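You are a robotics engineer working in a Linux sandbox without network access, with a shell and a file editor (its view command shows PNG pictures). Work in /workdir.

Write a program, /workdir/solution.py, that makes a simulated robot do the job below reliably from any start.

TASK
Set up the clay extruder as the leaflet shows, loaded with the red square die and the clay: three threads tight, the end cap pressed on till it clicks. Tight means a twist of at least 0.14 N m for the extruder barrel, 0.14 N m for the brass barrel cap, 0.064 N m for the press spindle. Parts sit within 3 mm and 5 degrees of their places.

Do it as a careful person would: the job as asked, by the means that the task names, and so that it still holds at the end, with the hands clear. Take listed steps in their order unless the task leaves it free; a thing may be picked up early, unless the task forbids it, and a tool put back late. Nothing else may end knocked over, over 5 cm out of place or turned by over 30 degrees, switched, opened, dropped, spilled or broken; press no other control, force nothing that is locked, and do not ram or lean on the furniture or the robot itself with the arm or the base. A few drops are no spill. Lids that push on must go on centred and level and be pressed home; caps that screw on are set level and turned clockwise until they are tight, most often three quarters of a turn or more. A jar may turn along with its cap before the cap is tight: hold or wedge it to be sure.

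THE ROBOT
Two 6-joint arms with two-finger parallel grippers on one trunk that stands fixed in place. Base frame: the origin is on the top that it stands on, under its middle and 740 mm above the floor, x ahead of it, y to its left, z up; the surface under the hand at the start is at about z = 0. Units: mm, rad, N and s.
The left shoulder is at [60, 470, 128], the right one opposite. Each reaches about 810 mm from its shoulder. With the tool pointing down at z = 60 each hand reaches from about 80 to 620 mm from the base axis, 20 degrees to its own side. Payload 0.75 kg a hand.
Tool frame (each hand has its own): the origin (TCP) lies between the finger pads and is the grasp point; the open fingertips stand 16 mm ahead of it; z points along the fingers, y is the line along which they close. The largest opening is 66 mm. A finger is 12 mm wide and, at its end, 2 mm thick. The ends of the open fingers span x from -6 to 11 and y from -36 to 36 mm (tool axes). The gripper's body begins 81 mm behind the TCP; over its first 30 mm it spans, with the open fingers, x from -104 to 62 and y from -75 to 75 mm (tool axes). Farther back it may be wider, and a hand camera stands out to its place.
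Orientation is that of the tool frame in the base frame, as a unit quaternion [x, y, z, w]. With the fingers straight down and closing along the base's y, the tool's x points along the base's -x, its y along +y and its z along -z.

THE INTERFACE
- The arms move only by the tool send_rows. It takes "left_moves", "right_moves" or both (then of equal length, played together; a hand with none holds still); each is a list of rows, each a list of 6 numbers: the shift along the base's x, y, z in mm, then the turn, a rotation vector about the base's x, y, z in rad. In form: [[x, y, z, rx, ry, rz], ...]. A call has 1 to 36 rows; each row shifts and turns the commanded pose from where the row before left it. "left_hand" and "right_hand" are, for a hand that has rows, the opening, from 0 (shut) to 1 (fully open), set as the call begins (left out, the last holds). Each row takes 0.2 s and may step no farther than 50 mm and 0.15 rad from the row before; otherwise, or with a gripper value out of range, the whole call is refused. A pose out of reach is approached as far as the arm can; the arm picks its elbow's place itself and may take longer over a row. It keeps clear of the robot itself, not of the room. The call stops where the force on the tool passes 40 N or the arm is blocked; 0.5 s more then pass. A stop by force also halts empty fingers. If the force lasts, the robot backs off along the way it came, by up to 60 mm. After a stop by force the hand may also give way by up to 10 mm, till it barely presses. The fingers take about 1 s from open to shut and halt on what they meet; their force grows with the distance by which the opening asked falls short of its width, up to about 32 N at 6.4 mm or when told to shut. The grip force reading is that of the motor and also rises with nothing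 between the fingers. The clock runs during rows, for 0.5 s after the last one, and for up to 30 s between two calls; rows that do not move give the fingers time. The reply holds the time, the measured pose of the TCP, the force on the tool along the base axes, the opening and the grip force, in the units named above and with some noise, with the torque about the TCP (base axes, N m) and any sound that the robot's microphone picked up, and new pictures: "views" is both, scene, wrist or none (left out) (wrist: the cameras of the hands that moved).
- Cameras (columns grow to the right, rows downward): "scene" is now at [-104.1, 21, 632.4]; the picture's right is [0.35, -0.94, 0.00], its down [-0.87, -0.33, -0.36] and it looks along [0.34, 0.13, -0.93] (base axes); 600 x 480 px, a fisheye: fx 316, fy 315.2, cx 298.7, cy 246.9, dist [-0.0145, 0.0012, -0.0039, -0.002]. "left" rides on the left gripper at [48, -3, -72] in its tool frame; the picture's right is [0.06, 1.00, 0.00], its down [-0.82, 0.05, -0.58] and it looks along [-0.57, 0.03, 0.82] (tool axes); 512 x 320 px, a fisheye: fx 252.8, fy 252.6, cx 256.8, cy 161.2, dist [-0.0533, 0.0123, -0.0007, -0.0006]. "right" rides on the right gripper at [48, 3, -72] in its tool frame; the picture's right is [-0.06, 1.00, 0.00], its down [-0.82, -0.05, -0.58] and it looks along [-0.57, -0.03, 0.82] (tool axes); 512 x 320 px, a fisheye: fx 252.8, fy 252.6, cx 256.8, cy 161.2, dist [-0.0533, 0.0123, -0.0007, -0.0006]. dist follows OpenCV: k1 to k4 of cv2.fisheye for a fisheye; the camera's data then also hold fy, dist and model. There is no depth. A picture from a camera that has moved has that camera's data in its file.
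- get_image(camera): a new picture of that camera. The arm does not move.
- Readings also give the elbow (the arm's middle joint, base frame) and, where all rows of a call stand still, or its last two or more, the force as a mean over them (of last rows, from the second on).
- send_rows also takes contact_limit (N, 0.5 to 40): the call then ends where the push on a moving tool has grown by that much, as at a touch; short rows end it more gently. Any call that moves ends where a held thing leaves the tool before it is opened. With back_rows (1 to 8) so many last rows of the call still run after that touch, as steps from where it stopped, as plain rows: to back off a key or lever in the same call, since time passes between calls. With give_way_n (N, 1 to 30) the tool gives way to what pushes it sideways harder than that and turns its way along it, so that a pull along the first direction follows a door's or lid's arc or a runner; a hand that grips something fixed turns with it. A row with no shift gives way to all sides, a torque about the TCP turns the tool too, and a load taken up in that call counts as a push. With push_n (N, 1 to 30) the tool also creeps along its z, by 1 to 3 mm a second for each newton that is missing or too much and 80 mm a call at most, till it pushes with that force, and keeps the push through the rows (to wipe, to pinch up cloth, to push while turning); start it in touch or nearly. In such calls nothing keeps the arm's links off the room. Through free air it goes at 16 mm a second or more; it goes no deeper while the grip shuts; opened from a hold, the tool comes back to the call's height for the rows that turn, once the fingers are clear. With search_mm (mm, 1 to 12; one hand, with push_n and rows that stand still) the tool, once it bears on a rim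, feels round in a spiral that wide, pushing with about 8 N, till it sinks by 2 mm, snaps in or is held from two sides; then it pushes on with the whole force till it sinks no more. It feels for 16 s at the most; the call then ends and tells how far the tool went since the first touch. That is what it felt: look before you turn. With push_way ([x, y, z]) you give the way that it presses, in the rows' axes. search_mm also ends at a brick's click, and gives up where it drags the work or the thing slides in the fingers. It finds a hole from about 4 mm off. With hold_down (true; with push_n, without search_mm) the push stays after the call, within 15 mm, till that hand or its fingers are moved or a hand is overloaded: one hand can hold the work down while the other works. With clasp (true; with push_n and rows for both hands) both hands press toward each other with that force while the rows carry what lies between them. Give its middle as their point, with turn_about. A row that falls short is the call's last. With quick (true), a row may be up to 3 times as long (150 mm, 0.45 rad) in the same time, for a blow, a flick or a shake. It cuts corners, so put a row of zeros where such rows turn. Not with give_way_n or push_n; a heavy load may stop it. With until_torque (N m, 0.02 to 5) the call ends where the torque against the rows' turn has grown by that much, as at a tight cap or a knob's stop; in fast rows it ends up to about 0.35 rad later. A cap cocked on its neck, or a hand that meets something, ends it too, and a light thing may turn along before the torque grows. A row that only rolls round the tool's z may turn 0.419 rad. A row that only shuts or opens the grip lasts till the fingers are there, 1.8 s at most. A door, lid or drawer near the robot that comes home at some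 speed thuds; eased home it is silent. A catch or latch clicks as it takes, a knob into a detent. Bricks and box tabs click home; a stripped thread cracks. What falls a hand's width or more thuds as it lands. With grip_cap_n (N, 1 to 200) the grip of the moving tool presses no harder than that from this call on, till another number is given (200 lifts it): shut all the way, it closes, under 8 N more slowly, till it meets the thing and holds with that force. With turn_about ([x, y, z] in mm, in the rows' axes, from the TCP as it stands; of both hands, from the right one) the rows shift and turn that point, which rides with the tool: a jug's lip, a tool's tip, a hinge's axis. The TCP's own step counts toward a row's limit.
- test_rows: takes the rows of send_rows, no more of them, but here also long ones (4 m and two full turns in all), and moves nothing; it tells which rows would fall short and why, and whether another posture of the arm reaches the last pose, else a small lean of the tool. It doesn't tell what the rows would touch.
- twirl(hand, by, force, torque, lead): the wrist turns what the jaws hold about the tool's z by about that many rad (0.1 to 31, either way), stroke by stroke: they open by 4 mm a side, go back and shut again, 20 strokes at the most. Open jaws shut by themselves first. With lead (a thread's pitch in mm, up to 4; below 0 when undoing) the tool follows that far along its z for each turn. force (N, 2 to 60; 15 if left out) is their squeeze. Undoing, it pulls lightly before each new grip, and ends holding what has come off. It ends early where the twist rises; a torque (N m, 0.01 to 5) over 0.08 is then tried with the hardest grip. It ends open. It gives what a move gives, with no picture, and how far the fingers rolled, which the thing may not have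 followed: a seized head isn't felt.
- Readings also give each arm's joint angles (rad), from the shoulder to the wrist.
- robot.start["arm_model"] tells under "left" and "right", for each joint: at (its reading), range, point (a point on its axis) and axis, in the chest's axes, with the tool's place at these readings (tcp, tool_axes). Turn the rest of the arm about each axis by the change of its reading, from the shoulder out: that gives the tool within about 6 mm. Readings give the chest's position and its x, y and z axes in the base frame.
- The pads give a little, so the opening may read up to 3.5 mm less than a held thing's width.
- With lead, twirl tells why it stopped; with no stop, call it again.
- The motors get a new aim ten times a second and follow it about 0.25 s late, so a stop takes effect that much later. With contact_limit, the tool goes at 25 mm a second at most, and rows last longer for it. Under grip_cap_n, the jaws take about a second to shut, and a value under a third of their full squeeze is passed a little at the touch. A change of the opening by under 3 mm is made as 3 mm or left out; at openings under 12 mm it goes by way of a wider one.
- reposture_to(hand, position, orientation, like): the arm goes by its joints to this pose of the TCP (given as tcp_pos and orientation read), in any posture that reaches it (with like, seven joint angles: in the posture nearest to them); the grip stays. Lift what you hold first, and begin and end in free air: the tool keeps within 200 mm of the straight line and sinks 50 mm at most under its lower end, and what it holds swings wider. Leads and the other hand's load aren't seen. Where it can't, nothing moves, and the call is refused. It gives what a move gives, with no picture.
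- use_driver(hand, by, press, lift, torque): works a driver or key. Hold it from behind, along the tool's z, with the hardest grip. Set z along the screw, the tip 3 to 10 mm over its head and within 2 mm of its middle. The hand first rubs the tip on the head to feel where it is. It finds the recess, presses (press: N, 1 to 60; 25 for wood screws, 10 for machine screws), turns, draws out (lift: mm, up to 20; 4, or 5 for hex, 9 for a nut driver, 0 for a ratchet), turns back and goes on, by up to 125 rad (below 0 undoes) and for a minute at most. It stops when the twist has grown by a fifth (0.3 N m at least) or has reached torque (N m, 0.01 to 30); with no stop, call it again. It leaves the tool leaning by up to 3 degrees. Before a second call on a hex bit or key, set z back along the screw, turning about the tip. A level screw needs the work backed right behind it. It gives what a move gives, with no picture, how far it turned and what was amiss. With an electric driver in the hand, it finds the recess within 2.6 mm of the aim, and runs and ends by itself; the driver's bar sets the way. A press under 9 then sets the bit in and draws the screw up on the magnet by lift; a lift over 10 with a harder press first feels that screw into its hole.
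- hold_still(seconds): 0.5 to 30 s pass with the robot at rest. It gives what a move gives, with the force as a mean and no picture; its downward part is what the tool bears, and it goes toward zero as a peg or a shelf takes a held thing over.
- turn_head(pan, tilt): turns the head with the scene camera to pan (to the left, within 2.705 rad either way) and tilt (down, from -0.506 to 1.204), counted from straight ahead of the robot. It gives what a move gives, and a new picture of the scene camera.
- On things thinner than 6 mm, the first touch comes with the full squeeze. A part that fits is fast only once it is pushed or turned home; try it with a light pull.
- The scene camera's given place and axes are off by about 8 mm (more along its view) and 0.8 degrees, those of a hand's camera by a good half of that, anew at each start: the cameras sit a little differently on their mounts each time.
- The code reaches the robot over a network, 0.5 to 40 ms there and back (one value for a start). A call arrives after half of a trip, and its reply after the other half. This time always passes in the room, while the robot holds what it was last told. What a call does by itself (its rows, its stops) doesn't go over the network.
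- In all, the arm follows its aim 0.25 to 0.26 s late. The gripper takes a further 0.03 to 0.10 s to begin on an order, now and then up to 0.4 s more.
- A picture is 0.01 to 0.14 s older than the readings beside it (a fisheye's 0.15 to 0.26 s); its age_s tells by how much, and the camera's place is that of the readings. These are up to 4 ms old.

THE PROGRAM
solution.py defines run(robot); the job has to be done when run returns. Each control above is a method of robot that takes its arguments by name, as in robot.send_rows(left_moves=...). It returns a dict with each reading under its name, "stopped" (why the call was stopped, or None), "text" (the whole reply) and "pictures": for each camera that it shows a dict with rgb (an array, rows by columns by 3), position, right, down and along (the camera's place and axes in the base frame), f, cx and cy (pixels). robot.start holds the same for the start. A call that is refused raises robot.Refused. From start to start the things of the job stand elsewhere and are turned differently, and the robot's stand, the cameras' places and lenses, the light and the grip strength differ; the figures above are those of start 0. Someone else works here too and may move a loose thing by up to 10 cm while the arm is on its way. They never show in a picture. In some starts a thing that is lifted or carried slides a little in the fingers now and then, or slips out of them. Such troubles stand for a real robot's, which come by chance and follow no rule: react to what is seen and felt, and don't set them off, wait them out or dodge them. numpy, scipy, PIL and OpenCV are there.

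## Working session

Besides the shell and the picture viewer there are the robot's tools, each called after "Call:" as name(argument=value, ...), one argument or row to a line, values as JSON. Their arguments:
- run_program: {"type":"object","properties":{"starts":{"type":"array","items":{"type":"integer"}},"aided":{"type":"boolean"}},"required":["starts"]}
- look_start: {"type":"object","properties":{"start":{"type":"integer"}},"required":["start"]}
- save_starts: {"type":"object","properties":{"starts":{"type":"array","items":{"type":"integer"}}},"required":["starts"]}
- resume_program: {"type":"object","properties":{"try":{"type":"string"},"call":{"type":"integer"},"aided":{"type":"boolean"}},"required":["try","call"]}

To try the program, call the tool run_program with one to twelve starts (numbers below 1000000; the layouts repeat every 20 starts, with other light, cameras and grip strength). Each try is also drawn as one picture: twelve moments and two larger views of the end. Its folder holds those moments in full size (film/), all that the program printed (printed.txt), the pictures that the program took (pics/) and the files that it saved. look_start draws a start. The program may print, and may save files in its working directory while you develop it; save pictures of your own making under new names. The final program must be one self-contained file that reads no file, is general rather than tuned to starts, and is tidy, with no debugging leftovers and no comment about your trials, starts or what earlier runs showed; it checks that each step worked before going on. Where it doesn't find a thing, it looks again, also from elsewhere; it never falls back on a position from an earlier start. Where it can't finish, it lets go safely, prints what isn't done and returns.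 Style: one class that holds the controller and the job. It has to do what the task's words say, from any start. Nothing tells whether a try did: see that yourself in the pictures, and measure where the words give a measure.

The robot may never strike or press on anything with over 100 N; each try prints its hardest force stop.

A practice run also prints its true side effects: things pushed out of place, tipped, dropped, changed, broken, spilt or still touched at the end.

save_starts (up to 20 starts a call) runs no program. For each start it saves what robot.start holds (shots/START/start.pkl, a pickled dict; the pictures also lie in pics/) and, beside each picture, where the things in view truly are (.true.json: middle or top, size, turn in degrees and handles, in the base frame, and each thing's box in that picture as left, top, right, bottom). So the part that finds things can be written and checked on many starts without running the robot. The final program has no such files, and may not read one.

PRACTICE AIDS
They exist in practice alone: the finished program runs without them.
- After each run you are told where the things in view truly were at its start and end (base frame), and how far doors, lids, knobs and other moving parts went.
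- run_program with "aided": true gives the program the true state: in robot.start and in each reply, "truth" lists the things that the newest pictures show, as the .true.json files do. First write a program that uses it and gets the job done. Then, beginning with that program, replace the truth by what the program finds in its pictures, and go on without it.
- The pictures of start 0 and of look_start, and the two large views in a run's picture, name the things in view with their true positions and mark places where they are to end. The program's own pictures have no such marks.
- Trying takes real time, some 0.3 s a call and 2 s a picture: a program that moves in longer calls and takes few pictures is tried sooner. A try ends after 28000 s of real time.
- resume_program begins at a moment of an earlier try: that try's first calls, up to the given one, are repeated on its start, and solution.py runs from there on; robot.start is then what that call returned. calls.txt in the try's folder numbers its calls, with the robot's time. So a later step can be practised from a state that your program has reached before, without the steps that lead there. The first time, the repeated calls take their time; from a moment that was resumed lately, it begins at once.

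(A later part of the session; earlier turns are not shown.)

View /workdir/work/ends58.png

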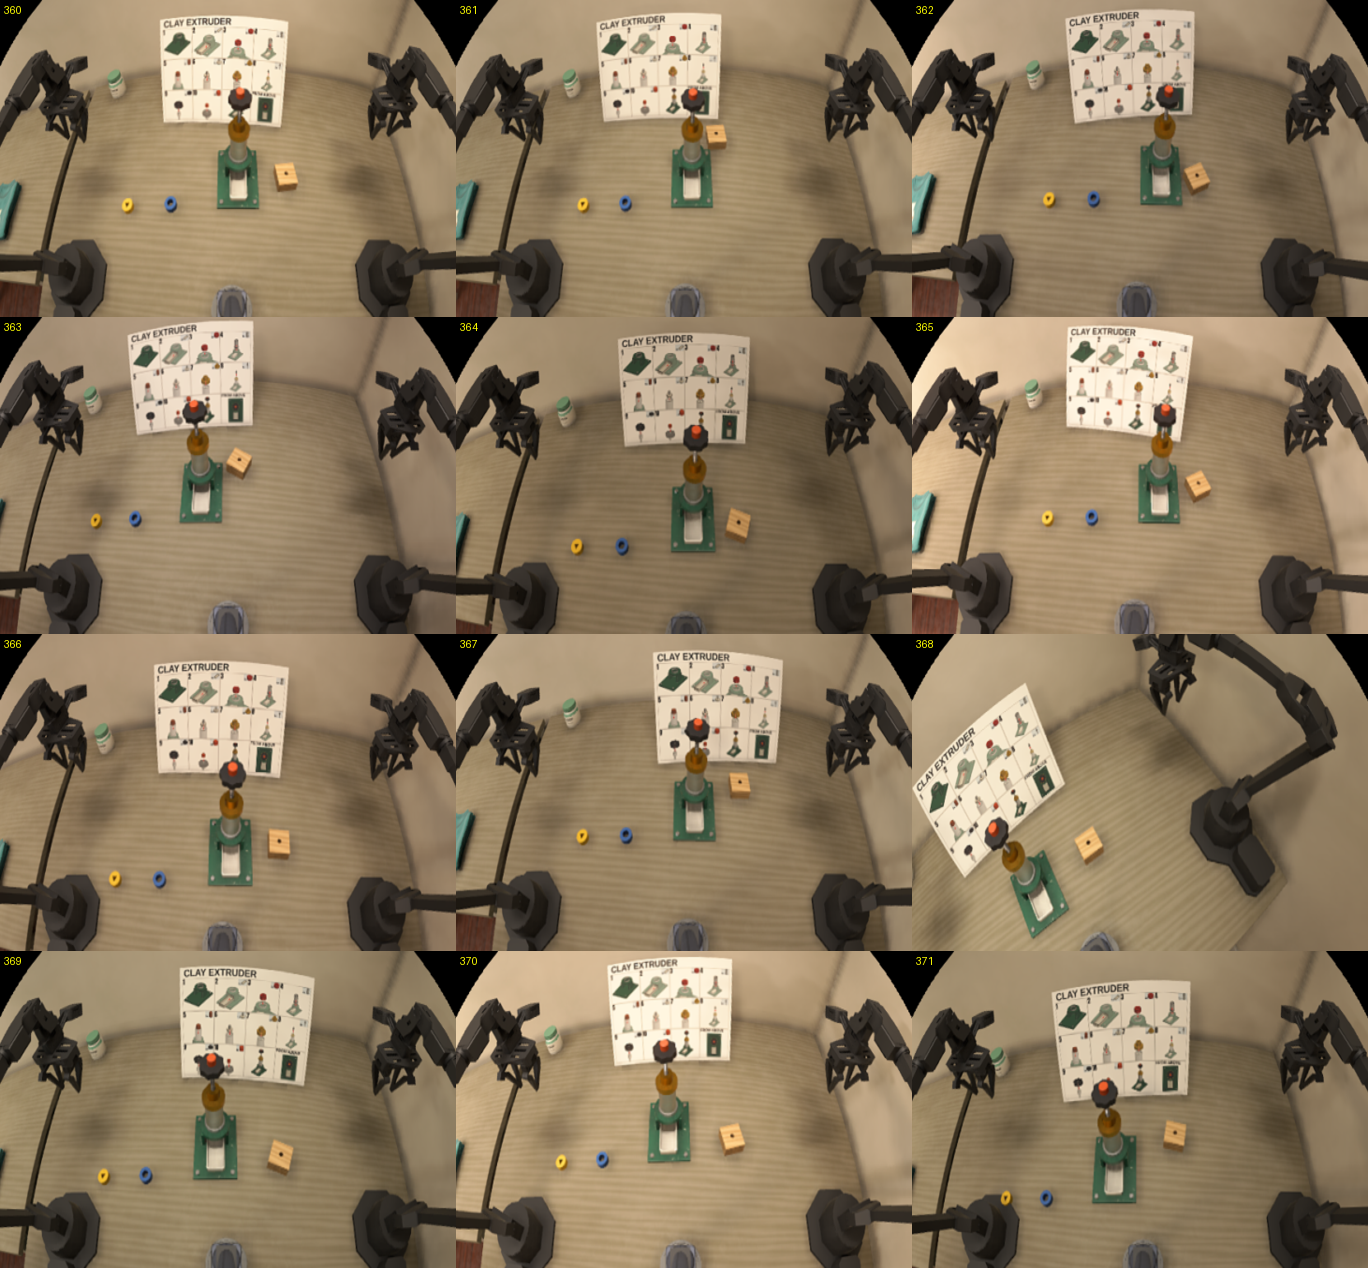

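```bash
cd /workdir && sed -n 1,20p solution.py && sed -n 1726,2081p solution.py
```

```text
"""Sets up the clay extruder as its leaflet shows.

The head camera finds the stand and the parts. Each hand then calibrates itself on the stand, picks a
part under its own camera, measures how the part lies in the fingers and fits it with a gentle push.
Units are mm, rad, N and s; a pose is a 4 x 4 matrix.
"""
from functools import partial
from itertools import chain
from types import SimpleNamespace as Record

import cv2
import numpy as np
from numpy.linalg import norm
from scipy.spatial.transform import Rotation

TURN = 2 * np.pi
UP = np.array([0.0, 0.0, 1.0])


# ---------------------------------------------------------------- poses
    def held_at(self, arm):
        """The held part's pose in the stand's axes."""
        return inv(self.stand) @ self.tool(arm) @ arm.grip

    def holding_at(self, arm, places, yaws):
        """The postures that give the held part these places and turns in the stand's axes."""
        return self.postures(arm, self.stand @ pose(places, about(2, yaws)) @ inv(arm.grip))

    def descend(self, arm, goal, first, last, rub=False):
        """Tells the soft arm to take the held part from one height to another over a pose in the stand's axes.

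        What stops the part is pressed gently by that, and with rub the hand then goes round in a small circle.
        """
        places = np.outer(np.r_[first, np.linspace(first, last, 2 + int(abs(first - last) / 1.5))], UP)
        if rub:
            places = np.vstack([places, np.c_[ngon(10, 2.5), np.full(10, last)], last * UP])
        self.follow(arm, self.postures(arm, self.stand @ pose(places - goal[2, 3] * UP) @ goal @ inv(arm.grip)))
        return self.held_at(arm)[2, 3]

    def pass_rim(self, arm, goal, rim, turns):
        """Feels for the way past an edge, a little aside and at last turned if need be. Tells whether it found one."""
        tries = [pose(offset) @ goal for offset in PECKS] + [goal @ standing(yaw=turn) for turn in turns]
        return any(self.descend(arm, tried, rim + 2.5, rim - 4, trial > 0) < max(rim - 2, goal[2, 3] + 1.3)
                   for trial, tried in enumerate(tries))

    def lower(self, arm, goal, rims):
        """Sets the held part down at a pose in the stand's axes, past the edges at these heights.

        Tells whether it got there. A thread may stay on its edge, since it drops in as it is turned.
        """
        rest = goal[2, 3]
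        if rims:
            over = self.stand @ raised(goal, rims[0] + 2.5 - rest) @ inv(arm.grip)
            self.glide(arm, self.line(arm, over, 2))
            self.settle(arm, over, arm.grip[:3, 3])
        for rim in [rim for rim in rims if rim > rest + 1.5]:
            if not self.pass_rim(arm, goal, rim, () if rim == rims[0] else (0.25, -0.25, 0.5)) and rim > rest + 4:
                return False
        for rub in (False, True):
            if self.descend(arm, goal, self.held_at(arm)[2, 3], rest - 4, rub) < rest + 3:
                break
        if rims and rims[0] < rest + 10:
            self.check_grip(arm)
        return self.is_down(arm, goal)

    def is_down(self, arm, goal):
        """Tells whether the held part is at a pose in the stand's axes, so that it may be let go."""
        at, play = self.held_at(arm), 2 if arm.held == 'spindle' else 8
        level = at[:3, 2] @ goal[:3, 2] > np.cos(0.15)
        return level and norm((at - goal)[:2, 3]) < play and at[2, 3] < goal[2, 3] + 3.3

    def slide(self, arm, yaw):
        """Slides the held tray into the stand's tunnel as far as the back wall. Tells whether it got there."""
        start, seat = self.held_at(arm)[0, 3], resting('tray')[:3, 3]
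        if start < seat[0] - 30:
            front = (inv(self.held_at(arm)) @ pose(self.held_at(arm)[:3, 3] + (65, 0, 0)))[:3, 3]
            mouth = self.stand @ standing(seat[0] - 64, 0, seat[2] + 4, yaw) @ inv(arm.grip)
            self.glide(arm, self.line(arm, mouth, 4))
            self.settle(arm, mouth, apply(arm.grip, front))
            start = self.held_at(arm)[0, 3]
        for end in (max(start, seat[0] - 46), seat[0] + 2.5):
            places = np.linspace((start, 0, seat[2] + 4), (end, 0, seat[2] + 3), 2 + int((end - start) / 3))
            self.follow(arm, self.holding_at(arm, places, yaw))
            start = self.held_at(arm)[0, 3]
            if start < end - 7:
                return False
        self.follow(arm, self.holding_at(arm, np.linspace(places[-1], seat + (2, 0, -3), 4), yaw))
        return True

    def strokes(self, arm, name, tool, yaws):
        """How far clockwise a hand can follow a part from each turn; tool is its pose at the turn 0."""
        turns = np.linspace(TURN, 0, 72, endpoint=False)
        joints = self.postures(arm, self.stand @ pose(turn=about(2, turns)) @ tool)
        fine = within_range(joints, 0.1)
        fine[fine] = self.clearance(arm, joints[fine], STEPS[name].width + 14, self.obstacles(arm, ('stand',))) > 10
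        firsts = np.round(-np.asarray(yaws) / TURN * 72).astype(int)
        return np.maximum(np.cumprod(fine[(firsts[:, None] + np.arange(72)) % 72], 1).sum(1) - 1, 0) * TURN / 72

    def regrip(self, arm, height):
        """Opens the fingers, swings back round the part and grips it anew. Gives its turn and the next stroke."""
        name, step = arm.held, STEPS[arm.held]
        self.relax(arm)
        self.set_fingers(arm, step.width + 14)
        yaws, holds = self.seat_yaws(name), [grasp_of(step, 0, tilt) for tilt in TILTS]
        strokes = np.array([self.strokes(arm, name, raised(hold, height), yaws) for hold in holds])
        best = np.argmax(strokes.max(1) - 0.7 * tilt_cost(np.array(TILTS)))
        yaw, stroke, arm.grip = yaws[strokes[best].argmax()], strokes[best].max(), inv(holds[best])
        back = self.holding_at(arm, height * UP, yaw - np.linspace(stroke, 0, 2 + int(stroke / 0.17)))
        back = back[abs(back - self.posture(arm)).sum(1).argmin():]
        self.glide(arm, np.vstack([self.line(arm, self.tool(arm, back[0]), 6), back]))
        self.settle(arm, self.tool(arm, back[-1]), tolerance=1.2)
        self.close_on(arm, name, step.width)
        return yaw, stroke

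    def screw(self, arm, yaw):
        """Turns the held part clockwise, stroke by stroke, until it is tight.

        Where the thread's end is due or a twist has been felt, it goes in small steps, till the twist has
        grown well beyond what is needed.
        """
        name, step, small = arm.held, STEPS[arm.held], 0.08
        length = (step.rest - step.seat) / step.pitch * TURN
        stroke = self.strokes(arm, name, resting(name) @ inv(arm.grip), [yaw])[0]
        turned, wary_till, felt = self.wound.get(name, 0.0), 0.0, [FREE_TWIST] * 3

        def height(angle):
            return step.rest - step.pitch * np.minimum(angle, length) / TURN

        while turned < length + 1.5 * TURN:
            self.wound[name] = min(turned, length - 1.2)
            if stroke < small / 2:
                yaw, stroke = self.regrip(arm, height(turned))
            wary = turned < wary_till or turned > length - 1.2
            reach = min(stroke, small if wary else min(length - turned - 1.1, 1.5))
            turns = np.linspace(0, reach, 2 + int(reach / 0.085))[1:]
            path = self.holding_at(arm, np.outer(height(turned + turns) - 4 * (turned < 1), UP), yaw - turns)
            if self.follow(arm, path, **({} if wary else {'until_torque': 0.2})):
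                turned += max(wrap(yaw - yaw_of(self.held_at(arm))), small)
                stroke, wary_till = 0.0, turned + 0.6
                continue
            yaw, stroke, turned = yaw - reach, stroke - reach, turned + reach
            felt.append(self.reply[arm.name + '_wrist_torque'][2])
            excess = np.array(felt[-5:]) - np.percentile(felt, 40) - step.twist_needed
            if wary and (excess[-1] > 0.17 or (excess > 0.06).sum() >= 3):
                return
        raise RuntimeError(f'the {name} does not get tight')

    def press(self, arm):
        """Presses the held end cap down, harder and harder, till its click is heard."""
        posture = self.posture(arm)
        for force in (10, 14, 18, 23, 28):
            self.follow(arm, [posture], ease=4, push=force)
            if arm.held in self.fastened:
                return
        raise RuntimeError('the end cap does not click')

    def shows_colour(self, view, name):
        """Tells the tray, or a die or clay that was lost, by its colour from its empty seat, whose edges look alike."""
        if name != 'tray' and not (name in self.upset and name in ('die', 'clay')):
            return True
        top = lattice((-55, -45, -35, 35, 45, 55), (-12, 0, 12)) if name == 'tray' else ngon(12, 12.5)
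        points = apply(inv(self.stand) @ self.places[name], np.c_[top, np.full(len(top), KINDS[name].height)])
        camera = inv(self.stand) @ view.camera(view.eye.state)
        pixels, free = project(view, apply(inv(camera), points))[None], ~hidden(self.stack(), points, camera[:3, 3])
        if name == 'tray':
            return (read_at(likeness(view, KINDS['stand']), pixels)[0, free] > 0.3).sum() < 0.2 * free.sum()
        return (read_at(likeness(view, KINDS[name]), pixels)[0, free] > 0.1).sum() > 0.7 * free.sum()

    def suppose_on_extruder(self, name, yaw=0.0):
        """Notes a lost part as having fallen into its place, which is then looked at."""
        height = STEPS[name].rest if name in FASTENED else STEPS[name].seat
        self.places[name] = self.stand @ standing(*resting(name)[:2, 3], height, self.nearest_yaw(name, yaw))

    def sight_hexagon(self, arm):
        """Measures the turn of the spindle on the extruder from several sides, since its hexagon is small."""
        seen = [self.places['spindle']]
        for view in self.look_round(arm, [apply(seen[0], 72 * UP)], (110, 125, 140, 160), 6):
            if self.sight_stand(view) and self.measure(view, 'spindle', on_extruder('spindle')):
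                seen.append(self.places['spindle'])
        yaws = np.array([yaw_of(where) for where in seen])
        apart = wrap(6 * (yaws - yaws[:, None])) / 6
        middlemost = abs(apart).sum(1).argmin()
        self.places['spindle'] = seen[middlemost] @ standing(yaw=np.median(apart[middlemost]))

    def inspect(self, arm, name):
        """Looks at how a part sits on the extruder, from elsewhere too if need be, and notes it as fitted if it is."""
        supposed, points = self.places[name], outline(KINDS[name].solids, UP, 6)[0]
        points = apply(supposed, points[points[:, 2] > KINDS[name].height - 2.5])
        looks = (self.look_round(some, points, (130, 170, 220, 280), 3) for some in (arm, self.other(arm)))
        for view in chain.from_iterable(looks):
            self.sight_stand(view)
            if name == 'die':
                self.find_lean(view, name, LEANS_ON_NECK, on_extruder(name))
            if self.measure(view, name, on_extruder(name)) and self.mounted(name) and self.shows_colour(view, name):
                break
            self.places[name] = supposed
        else:
            self.forget(name)
            raise RuntimeError(f'the {name} is not seen on the extruder')
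        if name == 'spindle' and name in self.fastened:
            self.sight_hexagon(view.eye)
        seen = inv(self.stand) @ self.places[name]
        yaw = self.nearest_yaw(name, yaw_of(seen))
        seat = standing(*resting(name)[:2, 3], STEPS[name].seat, yaw)
        off = untwist(inv(seat) @ seen)
        askew = off[2] > 5 or name in ('tray', 'die') and (abs(off) > (1.8, 1.8, 4.0, 0.06, 0.06, 0.05)).any()
        askew |= name == 'wheel' and name not in self.upset and 0.045 < abs(off[5]) < 0.23
        if not askew and (name in self.fastened or name not in FASTENED):
            self.fitted[name] = seen if name == 'tray' else seat @ standing(yaw=off[5])
            del self.places[name]

    def install(self, arm, yaw):
        """Fits the held part, which is at its entry or already on the extruder, lets go and looks at it."""
        name, step, goal = arm.held, STEPS[arm.held], resting(arm.held, yaw)
        if name not in self.wound:
            rims = [] if name == 'wheel' and self.is_down(arm, goal) else step.rims
            if not (self.slide(arm, yaw) if name == 'tray' else self.lower(arm, goal, rims)):
                raise RuntimeError(f'the {name} does not go in')
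        if step.pitch:
            self.screw(arm, yaw)
            self.fastened.add(name)
        if name == 'end cap':
            self.press(arm)
        self.let_go(arm, standing(*resting(name)[:2, 3], step.seat, yaw_of(self.held_at(arm))))
        self.inspect(arm, name)

    # -------- the job

    def free_hand(self, arm, keep):
        """After a setback: leaves a part that is in, opens an empty hand, and keeps a held part or sets it aside."""
        name = arm.held
        self.relax(arm)
        if name is not None:
            at, seat = self.held_at(arm), resting(name)
            if name in self.wound or (self.is_down(arm, seat) and not STEPS[name].pitch):
                return self.let_go(arm, standing(*seat[:2, 3], at[2, 3], yaw_of(at)))
            if self.opening(arm) > arm.width - 6:
                self.withdraw(arm)
                return None if keep else self.set_aside(arm)
            self.upset.add(name)
            self.moved.discard(name)
            self.dropped.add(name)
            if norm(at[:2, 3]) < 60:
                self.suppose_on_extruder(name, yaw_of(at))
            elif name == 'spindle':
                self.suppose_in_block()
        arm.held = None
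        self.set_fingers(arm, self.opening(arm) + 10)

    def put_down(self, arm):
        """Lowers a part that is still held straight onto what is under it, and lets go."""
        if arm.held is not None:
            path = self.postures(arm, pose(np.outer(-np.arange(0, 300, 3), UP)) @ self.tool(arm))
            gaps = self.clearance(arm, path, self.opening(arm), self.obstacles(arm), self.load(arm))
            self.follow(arm, path[np.cumprod(within_range(path) & (gaps > 0)) > 0])
            self.let_go(arm, self.held_at(arm))

    def withdraw(self, arm):
        """Takes a held part back out of the extruder."""
        at, entry = self.held_at(arm), entering(arm.held)
        if norm(at[:2, 3]) < 100 and at[2, 3] < entry[2, 3] + 5 * (arm.held == 'tray'):
            self.glide(arm, self.line(arm, self.stand @ pose((entry - at)[:3, 3]) @ at @ inv(arm.grip), 4))

    def take_stock(self, keep):
        """Frees the hands and finds out how everything stands."""
        for arm in self.arms:
            self.free_hand(arm, keep)
        if any(arm.held for arm in self.arms):
            return
        for arm in self.arms:
            self.park(arm)
        self.survey()
        for arm in self.arms:
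            if not arm.calibrated:
                self.calibrate(arm)
        self.search()
        for name in [name for name in ORDER if self.mounted(name)]:
            self.inspect(self.nearest_arm(), name)

    def nearest_arm(self):
        return min(self.arms, key=lambda arm: norm(arm.shoulder - self.stand[:3, 3]))

    def in_the_way(self, name):
        """A part to set aside first: one in the tray's lane, or this one if no hand can fit it from where it is."""
        if name == 'tray':
            for other in ORDER:
                if other in self.places and other not in ('tray', 'spindle'):
                    if room([(TRAY_LANE, self.stand)], self.places[other][:3, 3] + UP) < breadth(other):
                        return other
        limit = 100 if name in self.moved or name not in self.loose() else 5 if upright(self.places[name]) else 8
        return name if self.plan(name, self.arms).cost >= limit else None

    def deliver(self, arm):
        """Fits the held part, or sets it aside if the hand cannot fit it as it holds it."""
        yaw = None if arm.held in self.upset else self.bring(arm)
        if yaw is None:
            self.set_aside(arm)
        else:
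            self.install(arm, yaw)

    def advance(self, name):
        """Does what comes next for a part."""
        arm = next((arm for arm in self.arms if arm.held == name), None)
        if arm is not None:
            self.deliver(arm)
        elif name not in self.places:
            self.suppose_on_extruder(name)
            self.inspect(self.nearest_arm(), name)
        elif self.mounted(name):
            arm = self.take(name, False)
            self.install(arm, self.nearest_yaw(name, yaw_of(self.held_at(arm))))
        else:
            if name in self.upset and name in self.loose():
                self.identify(name)
            other = self.in_the_way(name)
            arm = self.pick(other or name, not other)
            if other:
                self.set_aside(arm)
                self.moved.add(other)
            else:
                self.deliver(arm)

    def fit_part(self, name):
        """Tells whether the part got fitted. After each setback stock is taken anew."""
        for attempt in range(20):
            try:
                if not self.informed:
                    self.take_stock(keep=attempt % 3 != 2 and name in [arm.held for arm in self.arms])
                    self.informed = True
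                if name not in self.fitted:
                    self.advance(name)
            except self.setbacks as setback:
                self.setback(setback)
                self.informed = False
            if name in self.fitted:
                return True
        return False

    def check_tray(self):
        """Looks at the tray again, since a falling part may have shifted it, and slides it home if need be."""
        self.places['tray'] = self.stand @ self.fitted.pop('tray')
        self.informed = False
        self.fit_part('tray')

    def tidy(self):
        """Puts back the other dies if a falling part has pushed them away."""
        self.take_stock(keep=False)
        for name in BYSTANDERS:
            if name in self.places and 35 < norm((self.places[name] - self.first_places[name])[:2, 3]) < 250:
                self.set_aside(self.pick(name, False))

    def persist(self, action):
        for _ in range(3):
            try:
                return action()
            except self.setbacks as setback:
                self.setback(setback)

    def setback(self, setback):
        print(f'Setback: {setback}.')

    def run(self):
        if all(self.fit_part(name) for name in ORDER) and self.dropped:
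            self.check_tray()
        if self.dropped:
            self.persist(self.tidy)
        for arm in self.arms:
            self.persist(lambda: self.free_hand(arm, keep=False))
            self.persist(lambda: self.put_down(arm))
            self.persist(lambda: self.park(arm))
        left = [name for name in ORDER if name not in self.fitted]
        print('Not done: ' + ', '.join(left) + '.' if left else 'The extruder is set up.')


def run(robot):
    ExtruderJob(robot).run()
```

Call:
run_program(
  starts=[372,373,374,375,376,377,378,379,386,388,395,408],
)

```text
start 372: the program ran to its end; ended at 1177 s after 598 calls; force stops 0; side effects: none; picture: runs/059_start372/film.png
truly, at the start (base frame, mm): catch tray middle [199.0, 175.0, 9.0], turned -89.0 degrees; square die middle [-26.0, 134.0, 9.0], turned -45.0 degrees; terracotta clay roll middle [368.0, 217.0, 25.0], turned 88.0 degrees; piston middle [334.0, -210.0, 16.0], turned 96.0 degrees; hand wheel middle [382.0, -100.0, 7.0], turned -177.0 degrees; extruder barrel middle [73.0, 98.0, 44.0], turned 97.0 degrees; brass barrel cap middle [40.0, -250.0, 18.0], turned 80.0 degrees; press spindle middle [185.0, -84.0, 51.0], turned -102.0 degrees; end cap middle [191.0, -329.0, 8.0], turned -41.0 degrees; leaflet middle [503.0, 179.0, 133.0], turned -88.0 degrees; spindle block middle [185.0, -84.0, 16.0], turned -102.0 degrees; round die middle [150.0, 280.0, 9.0], turned -90.0 degrees; triangle die middle [150.0, 420.0, 9.0], turned -90.0 degrees
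truly, at the end (base frame, mm): catch tray middle [220.0, 79.0, 17.0], turned -90.0 degrees; hand wheel middle [250.0, 80.0, 235.0], turned 154.0 degrees; extruder barrel middle [250.0, 80.0, 104.0], turned -158.0 degrees; brass barrel cap middle [250.0, 80.0, 157.0], turned -9.0 degrees; press spindle middle [250.0, 80.0, 207.0], turned -26.0 degrees; end cap middle [250.0, 80.0, 250.0], turned -105.0 degrees; triangle die middle [150.0, 420.0, 9.0], turned -90.0 degrees; round die middle [150.0, 280.0, 9.0], turned -90.0 degrees; leaflet middle [503.0, 179.0, 133.0], turned -88.0 degrees; spindle block middle [185.0, -84.0, 16.0], turned -102.0 degrees; celadon glaze jar middle [610.0, 580.0, 43.0], turned -110.0 degrees
Setback: the wheel is not where it was.
The extruder is set up.

start 373: the program ran to its end; ended at 1022 s after 523 calls; force stops 0; side effects: none; picture: runs/059_start373/film.png
truly, at the start (base frame, mm): catch tray middle [201.0, 178.0, 9.0], turned -71.0 degrees; square die middle [338.0, 277.0, 9.0], turned -174.0 degrees; terracotta clay roll middle [404.0, 461.0, 25.0], turned -6.0 degrees; piston middle [110.0, 263.0, 16.0], turned -22.0 degrees; hand wheel middle [238.0, -273.0, 7.0], turned 18.0 degrees; extruder barrel middle [301.0, 371.0, 44.0], turned 155.0 degrees; brass barrel cap middle [107.0, -174.0, 18.0], turned 24.0 degrees; press spindle middle [345.0, -30.0, 51.0], turned -114.0 degrees; end cap middle [285.0, -104.0, 8.0], turned -154.0 degrees; spindle block middle [345.0, -30.0, 16.0], turned -114.0 degrees; round die middle [200.0, 280.0, 9.0], turned -90.0 degrees; leaflet middle [566.0, 76.0, 133.0], turned -87.0 degrees; triangle die middle [200.0, 420.0, 9.0], turned -90.0 degrees
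truly, at the end (base frame, mm): catch tray middle [270.0, 79.0, 17.0], turned 90.0 degrees; hand wheel middle [300.0, 80.0, 235.0], turned 45.0 degrees; extruder barrel middle [300.0, 80.0, 104.0], turned -166.0 degrees; brass barrel cap middle [300.0, 80.0, 157.0], turned 115.0 degrees; press spindle middle [300.0, 80.0, 207.0], turned -77.0 degrees; end cap middle [300.0, 80.0, 250.0], turned -149.0 degrees; triangle die middle [200.0, 420.0, 9.0], turned -90.0 degrees; round die middle [200.0, 280.0, 9.0], turned -90.0 degrees; spindle block middle [344.0, -29.0, 16.0], turned -114.0 degrees; leaflet middle [566.0, 76.0, 133.0], turned -87.0 degrees; celadon glaze jar middle [660.0, 580.0, 43.0], turned -110.0 degrees
The extruder is set up.

start 374: the program ran to its end; ended at 1129 s after 609 calls; force stops 0; side effects: none; picture: runs/059_start374/film.png
truly, at the start (base frame, mm): catch tray middle [427.0, 250.0, 9.0], turned -118.0 degrees; square die middle [310.0, 288.0, 9.0], turned 111.0 degrees; terracotta clay roll middle [88.0, 303.0, 25.0], turned -44.0 degrees; piston middle [132.0, 144.0, 16.0], turned -58.0 degrees; hand wheel middle [278.0, -322.0, 7.0], turned -15.0 degrees; extruder barrel middle [468.0, 75.0, 44.0], turned -144.0 degrees; brass barrel cap middle [433.0, -257.0, 18.0], turned 149.0 degrees; press spindle middle [400.0, -46.0, 51.0], turned -97.0 degrees; end cap middle [315.0, -9.0, 8.0], turned 141.0 degrees; spindle block middle [400.0, -46.0, 16.0], turned -97.0 degrees; round die middle [250.0, 280.0, 9.0], turned -90.0 degrees; leaflet middle [630.0, 66.0, 133.0], turned -93.0 degrees; triangle die middle [250.0, 420.0, 9.0], turned -90.0 degrees
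truly, at the end (base frame, mm): catch tray middle [320.0, 79.0, 17.0], turned -90.0 degrees; hand wheel middle [350.0, 80.0, 235.0], turned 70.0 degrees; extruder barrel middle [350.0, 80.0, 104.0], turned -98.0 degrees; brass barrel cap middle [350.0, 80.0, 157.0], turned -36.0 degrees; press spindle middle [350.0, 80.0, 207.0], turned -51.0 degrees; end cap middle [350.0, 80.0, 250.0], turned 72.0 degrees; triangle die middle [250.0, 420.0, 9.0], turned -90.0 degrees; round die middle [250.0, 280.0, 9.0], turned -90.0 degrees; spindle block middle [400.0, -46.0, 16.0], turned -97.0 degrees
The extruder is set up.

start 375: the program ran to its end; ended at 1157 s after 587 calls; force stops 0; side effects: none; picture: runs/059_start375/film.png
truly, at the start (base frame, mm): catch tray middle [378.0, 391.0, 9.0], turned 99.0 degrees; square die middle [232.0, -94.0, 9.0], turned 53.0 degrees; terracotta clay roll middle [268.0, 257.0, 25.0], turned -159.0 degrees; piston middle [382.0, 109.0, 16.0], turned 4.0 degrees; hand wheel middle [253.0, -252.0, 7.0], turned -5.0 degrees; extruder barrel middle [-24.0, 122.0, 44.0], turned -60.0 degrees; brass barrel cap middle [278.0, 150.0, 18.0], turned -42.0 degrees; press spindle middle [372.0, -97.0, 51.0], turned -87.0 degrees; end cap middle [146.0, -39.0, 8.0], turned 58.0 degrees; spindle block middle [372.0, -97.0, 16.0], turned -87.0 degrees; round die middle [200.0, 230.0, 9.0], turned -90.0 degrees; leaflet middle [560.0, 61.0, 133.0], turned -91.0 degrees; triangle die middle [200.0, 370.0, 9.0], turned -90.0 degrees
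truly, at the end (base frame, mm): catch tray middle [270.0, 30.0, 17.0], turned 90.0 degrees; hand wheel middle [300.0, 30.0, 235.0], turned -38.0 degrees; extruder barrel middle [300.0, 30.0, 104.0], turned 91.0 degrees; brass barrel cap middle [300.0, 30.0, 157.0], turned 19.0 degrees; press spindle middle [300.0, 30.0, 207.0], turned -41.0 degrees; end cap middle [300.0, 30.0, 250.0], turned 88.0 degrees; triangle die middle [200.0, 370.0, 9.0], turned -90.0 degrees; round die middle [200.0, 230.0, 9.0], turned -90.0 degrees; spindle block middle [372.0, -96.0, 16.0], turned -87.0 degrees; celadon glaze jar middle [660.0, 530.0, 43.0], turned -110.0 degrees
Setback: the clay is not where it was.
Setback: the spindle does not go in.
The extruder is set up.

start 376: the program ran to its end; ended at 1100 s after 591 calls; force stops 0; side effects: none; picture: runs/059_start376/film.png
truly, at the start (base frame, mm): catch tray middle [132.0, -1.0, 9.0], turned -6.0 degrees; square die middle [498.0, 105.0, 9.0], turned -171.0 degrees; terracotta clay roll middle [320.0, 211.0, 25.0], turned -53.0 degrees; piston middle [339.0, -371.0, 16.0], turned -75.0 degrees; hand wheel middle [258.0, -234.0, 7.0], turned 161.0 degrees; extruder barrel middle [443.0, 241.0, 44.0], turned 93.0 degrees; brass barrel cap middle [158.0, -266.0, 18.0], turned -102.0 degrees; press spindle middle [263.0, -125.0, 51.0], turned -99.0 degrees; end cap middle [206.0, 47.0, 8.0], turned 148.0 degrees; spindle block middle [263.0, -125.0, 16.0], turned -99.0 degrees; round die middle [250.0, 180.0, 9.0], turned -90.0 degrees; leaflet middle [644.0, -73.0, 133.0], turned -88.0 degrees; triangle die middle [250.0, 320.0, 9.0], turned -90.0 degrees
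truly, at the end (base frame, mm): catch tray middle [320.0, -21.0, 17.0], turned 90.0 degrees; terracotta clay roll middle [350.0, -21.0, 103.0], turned -63.0 degrees; piston middle [350.0, -20.0, 144.0], turned -31.0 degrees; hand wheel middle [350.0, -20.0, 235.0], turned 160.0 degrees; extruder barrel middle [350.0, -20.0, 104.0], turned 93.0 degrees; brass barrel cap middle [350.0, -20.0, 157.0], turned -69.0 degrees; press spindle middle [350.0, -20.0, 207.0], turned -81.0 degrees; end cap middle [350.0, -20.0, 250.0], turned 133.0 degrees; triangle die middle [250.0, 320.0, 9.0], turned -90.0 degrees; round die middle [250.0, 180.0, 9.0], turned -90.0 degrees; spindle block middle [261.0, -125.0, 16.0], turned -99.0 degrees
The extruder is set up.

start 377: the program ran to its end; ended at 1166 s after 625 calls; force stops 0; side effects: none; picture: runs/059_start377/film.png
truly, at the start (base frame, mm): catch tray middle [328.0, 171.0, 9.0], turned 88.0 degrees; square die middle [126.0, 319.0, 9.0], turned 9.0 degrees; terracotta clay roll middle [189.0, 236.0, 25.0], turned -87.0 degrees; piston middle [437.0, 39.0, 16.0], turned 4.0 degrees; hand wheel middle [406.0, -325.0, 7.0], turned 58.0 degrees; extruder barrel middle [448.0, 362.0, 44.0], turned 23.0 degrees; brass barrel cap middle [163.0, -255.0, 18.0], turned 155.0 degrees; press spindle middle [256.0, -25.0, 51.0], turned -92.0 degrees; end cap middle [422.0, -246.0, 8.0], turned -175.0 degrees; spindle block middle [256.0, -25.0, 16.0], turned -92.0 degrees; round die middle [250.0, 280.0, 9.0], turned -90.0 degrees; leaflet middle [600.0, 90.0, 133.0], turned -88.0 degrees
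truly, at the end (base frame, mm): catch tray middle [320.0, 79.0, 17.0], turned 90.0 degrees; hand wheel middle [350.0, 80.0, 235.0], turned 179.0 degrees; extruder barrel middle [350.0, 80.0, 104.0], turned 63.0 degrees; brass barrel cap middle [350.0, 80.0, 157.0], turned -88.0 degrees; press spindle middle [350.0, 80.0, 207.0], turned -2.0 degrees; end cap middle [350.0, 80.0, 250.0], turned -105.0 degrees; triangle die middle [250.0, 420.0, 9.0], turned -90.0 degrees; round die middle [250.0, 280.0, 9.0], turned -90.0 degrees; spindle block middle [256.0, -25.0, 16.0], turned -92.0 degrees
Setback: the piston does not go in.
The extruder is set up.

start 378: the program ran to its end; ended at 1201 s after 644 calls; force stops 0; side effects: none; picture: runs/059_start378/film.png
truly, at the start (base frame, mm): catch tray middle [183.0, 89.0, 9.0], turned -5.0 degrees; square die middle [150.0, 237.0, 9.0], turned 116.0 degrees; terracotta clay roll middle [446.0, 229.0, 25.0], turned -147.0 degrees; piston middle [136.0, -119.0, 16.0], turned 165.0 degrees; hand wheel middle [478.0, -120.0, 7.0], turned 112.0 degrees; extruder barrel middle [407.0, 351.0, 44.0], turned 38.0 degrees; brass barrel cap middle [291.0, -167.0, 18.0], turned 80.0 degrees; press spindle middle [378.0, -65.0, 51.0], turned -109.0 degrees; end cap middle [254.0, -300.0, 8.0], turned 96.0 degrees; round die middle [250.0, 280.0, 9.0], turned -90.0 degrees; spindle block middle [378.0, -65.0, 16.0], turned -109.0 degrees; leaflet middle [629.0, 69.0, 133.0], turned -90.0 degrees; triangle die middle [250.0, 420.0, 9.0], turned -90.0 degrees
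truly, at the end (base frame, mm): catch tray middle [320.0, 81.0, 17.0], turned 90.0 degrees; hand wheel middle [350.0, 80.0, 235.0], turned -168.0 degrees; extruder barrel middle [350.0, 80.0, 104.0], turned 79.0 degrees; brass barrel cap middle [350.0, 80.0, 157.0], turned 157.0 degrees; press spindle middle [350.0, 80.0, 207.0], turned -49.0 degrees; end cap middle [350.0, 80.0, 250.0], turned -171.0 degrees; triangle die middle [250.0, 420.0, 9.0], turned -90.0 degrees; round die middle [250.0, 280.0, 9.0], turned -90.0 degrees; spindle block middle [379.0, -67.0, 16.0], turned -108.0 degrees
Setback: the end cap is not where it was.
The extruder is set up.

start 379: the program ran to its end; ended at 1307 s after 701 calls; force stops 0; side effects: none; picture: runs/059_start379/film.png
truly, at the start (base frame, mm): catch tray middle [322.0, 140.0, 9.0], turned -87.0 degrees; square die middle [198.0, 87.0, 9.0], turned 42.0 degrees; terracotta clay roll middle [158.0, 308.0, 25.0], turned 118.0 degrees; piston middle [90.0, -156.0, 16.0], turned 155.0 degrees; hand wheel middle [317.0, -225.0, 7.0], turned 105.0 degrees; extruder barrel middle [434.0, 191.0, 44.0], turned 1.0 degrees; brass barrel cap middle [177.0, -18.0, 18.0], turned -144.0 degrees; press spindle middle [370.0, -87.0, 51.0], turned -119.0 degrees; end cap middle [135.0, -322.0, 8.0], turned -20.0 degrees; round die middle [250.0, 230.0, 9.0], turned -90.0 degrees; spindle block middle [370.0, -87.0, 16.0], turned -119.0 degrees; triangle die middle [250.0, 370.0, 9.0], turned -90.0 degrees; leaflet middle [624.0, -77.0, 133.0], turned -80.0 degrees
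truly, at the end (base frame, mm): catch tray middle [320.0, 29.0, 17.0], turned -90.0 degrees; hand wheel middle [351.0, 30.0, 235.0], turned 154.0 degrees; extruder barrel middle [350.0, 30.0, 104.0], turned 66.0 degrees; brass barrel cap middle [350.0, 30.0, 157.0], turned -94.0 degrees; press spindle middle [350.0, 30.0, 207.0], turned -85.0 degrees; end cap middle [350.0, 30.0, 250.0], turned 72.0 degrees; triangle die middle [250.0, 370.0, 9.0], turned -90.0 degrees; round die middle [250.0, 230.0, 9.0], turned -90.0 degrees; spindle block middle [369.0, -88.0, 16.0], turned -119.0 degrees
Setback: the die is not where it was.
Setback: the wheel does not go in.
The extruder is set up.

start 386: the program ran to its end; ended at 1123 s after 568 calls; force stops 0; side effects: none; picture: runs/059_start386/film.png
truly, at the start (base frame, mm): catch tray middle [339.0, 213.0, 9.0], turned 167.0 degrees; square die middle [193.0, 384.0, 9.0], turned 63.0 degrees; terracotta clay roll middle [237.0, 296.0, 25.0], turned -158.0 degrees; piston middle [95.0, -214.0, 16.0], turned -163.0 degrees; hand wheel middle [199.0, -371.0, 7.0], turned 172.0 degrees; extruder barrel middle [400.0, 18.0, 44.0], turned -86.0 degrees; brass barrel cap middle [235.0, 105.0, 18.0], turned -162.0 degrees; press spindle middle [237.0, -160.0, 51.0], turned -93.0 degrees; end cap middle [230.0, -242.0, 8.0], turned -150.0 degrees; spindle block middle [237.0, -160.0, 16.0], turned -93.0 degrees; round die middle [150.0, 180.0, 9.0], turned -90.0 degrees; leaflet middle [554.0, 16.0, 133.0], turned -92.0 degrees; triangle die middle [150.0, 320.0, 9.0], turned -90.0 degrees
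truly, at the end (base frame, mm): catch tray middle [220.0, -20.0, 17.0], turned -90.0 degrees; hand wheel middle [250.0, -20.0, 235.0], turned -31.0 degrees; extruder barrel middle [250.0, -20.0, 104.0], turned -55.0 degrees; brass barrel cap middle [250.0, -20.0, 157.0], turned -129.0 degrees; press spindle middle [250.0, -20.0, 207.0], turned -31.0 degrees; end cap middle [250.0, -20.0, 250.0], turned -135.0 degrees; triangle die middle [150.0, 320.0, 9.0], turned -90.0 degrees; spindle block middle [237.0, -162.0, 16.0], turned -93.0 degrees; round die middle [150.0, 180.0, 9.0], turned -90.0 degrees; celadon glaze jar middle [610.0, 480.0, 43.0], turned -110.0 degrees
The extruder is set up.

start 388: the program ran to its end; ended at 1559 s after 813 calls; force stops 0; side effects: none; picture: runs/059_start388/film.png
truly, at the start (base frame, mm): catch tray middle [271.0, 225.0, 9.0], turned -16.0 degrees; square die middle [112.0, 350.0, 9.0], turned -125.0 degrees; terracotta clay roll middle [34.0, 114.0, 25.0], turned -25.0 degrees; piston middle [107.0, 203.0, 16.0], turned -167.0 degrees; hand wheel middle [117.0, -265.0, 7.0], turned 73.0 degrees; extruder barrel middle [308.0, 449.0, 44.0], turned -176.0 degrees; brass barrel cap middle [347.0, -136.0, 18.0], turned 127.0 degrees; press spindle middle [231.0, -104.0, 51.0], turned -90.0 degrees; end cap middle [51.0, -104.0, 8.0], turned -13.0 degrees; spindle block middle [231.0, -104.0, 16.0], turned -90.0 degrees; leaflet middle [526.0, 95.0, 133.0], turned -86.0 degrees; round die middle [150.0, 280.0, 9.0], turned -90.0 degrees
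truly, at the end (base frame, mm): catch tray middle [220.0, 80.0, 17.0], turned 90.0 degrees; hand wheel middle [250.0, 80.0, 235.0], turned 161.0 degrees; extruder barrel middle [250.0, 80.0, 104.0], turned -178.0 degrees; brass barrel cap middle [250.0, 80.0, 157.0], turned -173.0 degrees; press spindle middle [250.0, 80.0, 207.0], turned -22.0 degrees; end cap middle [250.0, 80.0, 250.0], turned 28.0 degrees; triangle die middle [150.0, 420.0, 9.0], turned -90.0 degrees; round die middle [150.0, 280.0, 9.0], turned -90.0 degrees; spindle block middle [231.0, -103.0, 16.0], turned -90.0 degrees; leaflet middle [526.0, 95.0, 133.0], turned -86.0 degrees; celadon glaze jar middle [610.0, 580.0, 43.0], turned -110.0 degrees
Setback: the die is not where it was.
Setback: the die is not where it was.
Setback: the die is not where it was.
Setback: the die is not where it was.
Setback: the die is not where it was.
Setback: the spindle does not go in.
The extruder is set up.

start 395: the program ran to its end; ended at 1121 s after 561 calls; force stops 0; side effects: none; picture: runs/059_start395/film.png
truly, at the start (base frame, mm): catch tray middle [378.0, 391.0, 9.0], turned 99.0 degrees; square die middle [232.0, -94.0, 9.0], turned 53.0 degrees; terracotta clay roll middle [268.0, 257.0, 25.0], turned -159.0 degrees; piston middle [382.0, 109.0, 16.0], turned 4.0 degrees; hand wheel middle [253.0, -252.0, 7.0], turned -5.0 degrees; extruder barrel middle [-24.0, 122.0, 44.0], turned -60.0 degrees; brass barrel cap middle [278.0, 150.0, 18.0], turned -42.0 degrees; press spindle middle [372.0, -97.0, 51.0], turned -87.0 degrees; end cap middle [146.0, -39.0, 8.0], turned 58.0 degrees; spindle block middle [372.0, -97.0, 16.0], turned -87.0 degrees; round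 die middle [200.0, 230.0, 9.0], turned -90.0 degrees; triangle die middle [200.0, 370.0, 9.0], turned -90.0 degrees; leaflet middle [560.0, 61.0, 133.0], turned -91.0 degrees
truly, at the end (base frame, mm): catch tray middle [270.0, 29.0, 17.0], turned 90.0 degrees; hand wheel middle [300.0, 30.0, 235.0], turned -46.0 degrees; extruder barrel middle [300.0, 30.0, 104.0], turned 106.0 degrees; brass barrel cap middle [300.0, 30.0, 157.0], turned 18.0 degrees; press spindle middle [300.0, 30.0, 207.0], turned -46.0 degrees; end cap middle [300.0, 30.0, 250.0], turned 68.0 degrees; triangle die middle [200.0, 370.0, 9.0], turned -90.0 degrees; round die middle [200.0, 230.0, 9.0], turned -90.0 degrees; spindle block middle [372.0, -97.0, 16.0], turned -87.0 degrees
Setback: the die does not go in.
The extruder is set up.

start 408: the program ran to its end; ended at 1127 s after 580 calls; force stops 0; side effects: none; picture: runs/059_start408/film.png
truly, at the start (base frame, mm): catch tray middle [271.0, 225.0, 9.0], turned -16.0 degrees; square die middle [112.0, 350.0, 9.0], turned -125.0 degrees; terracotta clay roll middle [34.0, 114.0, 25.0], turned -25.0 degrees; piston middle [107.0, 203.0, 16.0], turned -167.0 degrees; hand wheel middle [117.0, -265.0, 7.0], turned 73.0 degrees; extruder barrel middle [308.0, 449.0, 44.0], turned -176.0 degrees; brass barrel cap middle [347.0, -136.0, 18.0], turned 127.0 degrees; press spindle middle [231.0, -104.0, 51.0], turned -90.0 degrees; end cap middle [51.0, -104.0, 8.0], turned -13.0 degrees; leaflet middle [526.0, 94.0, 133.0], turned -86.0 degrees; spindle block middle [231.0, -104.0, 16.0], turned -90.0 degrees; round die middle [150.0, 280.0, 9.0], turned -90.0 degrees; triangle die middle [150.0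, 420.0, 9.0], turned -90.0 degrees
truly, at the end (base frame, mm): catch tray middle [220.0, 79.0, 17.0], turned -90.0 degrees; hand wheel middle [250.0, 81.0, 235.0], turned 152.0 degrees; extruder barrel middle [250.0, 80.0, 104.0], turned -166.0 degrees; brass barrel cap middle [250.0, 80.0, 157.0], turned -173.0 degrees; press spindle middle [250.0, 80.0, 207.0], turned -27.0 degrees; end cap middle [250.0, 80.0, 250.0], turned 27.0 degrees; triangle die middle [150.0, 420.0, 9.0], turned -90.0 degrees; round die middle [150.0, 280.0, 9.0], turned -90.0 degrees; spindle block middle [231.0, -104.0, 16.0], turned -90.0 degrees; leaflet middle [526.0, 94.0, 133.0], turned -86.0 degrees; celadon glaze jar middle [610.0, 580.0, 43.0], turned -110.0 degrees
Setback: the tray is not where it was.
Setback: the spindle does not go in.
The extruder is set up.
```

```bash
cd /workdir/runs && python3 - <<'E'
from PIL import Image, ImageDraw
import glob
S={372:(154,-26),373:(45,-77),374:(70,-51),375:(-38,-41),376:(160,-81),377:(179,-2),378:(-168,-49),379:(154,-85),386:(-31,-31),388:(161,-22),395:(-46,-46),408:(152,-27)}
print({s:(w-p+30)%60-30 for s,(w,p) in S.items()})
ims=[]
for s in S:
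    f=sorted(glob.glob(f'059_start{s}/film/11_*.png'))[0]
    im=Image.open(f).convert('RGB')
    w,h=im.size
    im=im.crop((int(w*.12),0,int(w*.88),int(h*.66))).resize((456,317))
    ImageDraw.Draw(im).text((4,4),str(s),fill=(255,255,0))
    ims.append(im)
M=Image.new('RGB',(456*3,317*4))
for i,im in enumerate(ims): M.paste(im,((i%3)*456,(i//3)*317))
M.save('/workdir/work/ends59.png')
E
cat 058_*/printed.txt 059_*/printed.txt | sort | uniq -c; grep -l Setback 058_*/printed.txt 059_*/printed.txt | wc -l; grep -l "not go in" 058_*/printed.txt 059_*/printed.txt | wc -l; grep -l "not where" 058_*/printed.txt 059_*/printed.txt | wc -l; cmp /workdir/solution.py 059_start408/solution.py && echo same
```

```text
{372: 0, 373: 2, 374: 1, 375: 3, 376: 1, 377: 1, 378: 1, 379: -1, 386: 0, 388: 3, 395: 0, 408: -1}
      1 Setback: the barrel is not where it was.
      1 Setback: the clay is not where it was.
      2 Setback: the die does not go in.
      7 Setback: the die is not where it was.
      2 Setback: the end cap does not go in.
      1 Setback: the end cap is not where it was.
      1 Setback: the piston does not go in.
      8 Setback: the spindle does not go in.
      1 Setback: the spindle is not where it was.
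      2 Setback: the tray is not where it was.
      2 Setback: the wheel does not go in.
      1 Setback: the wheel is not where it was.
     24 The extruder is set up.
16
12
9
same
```

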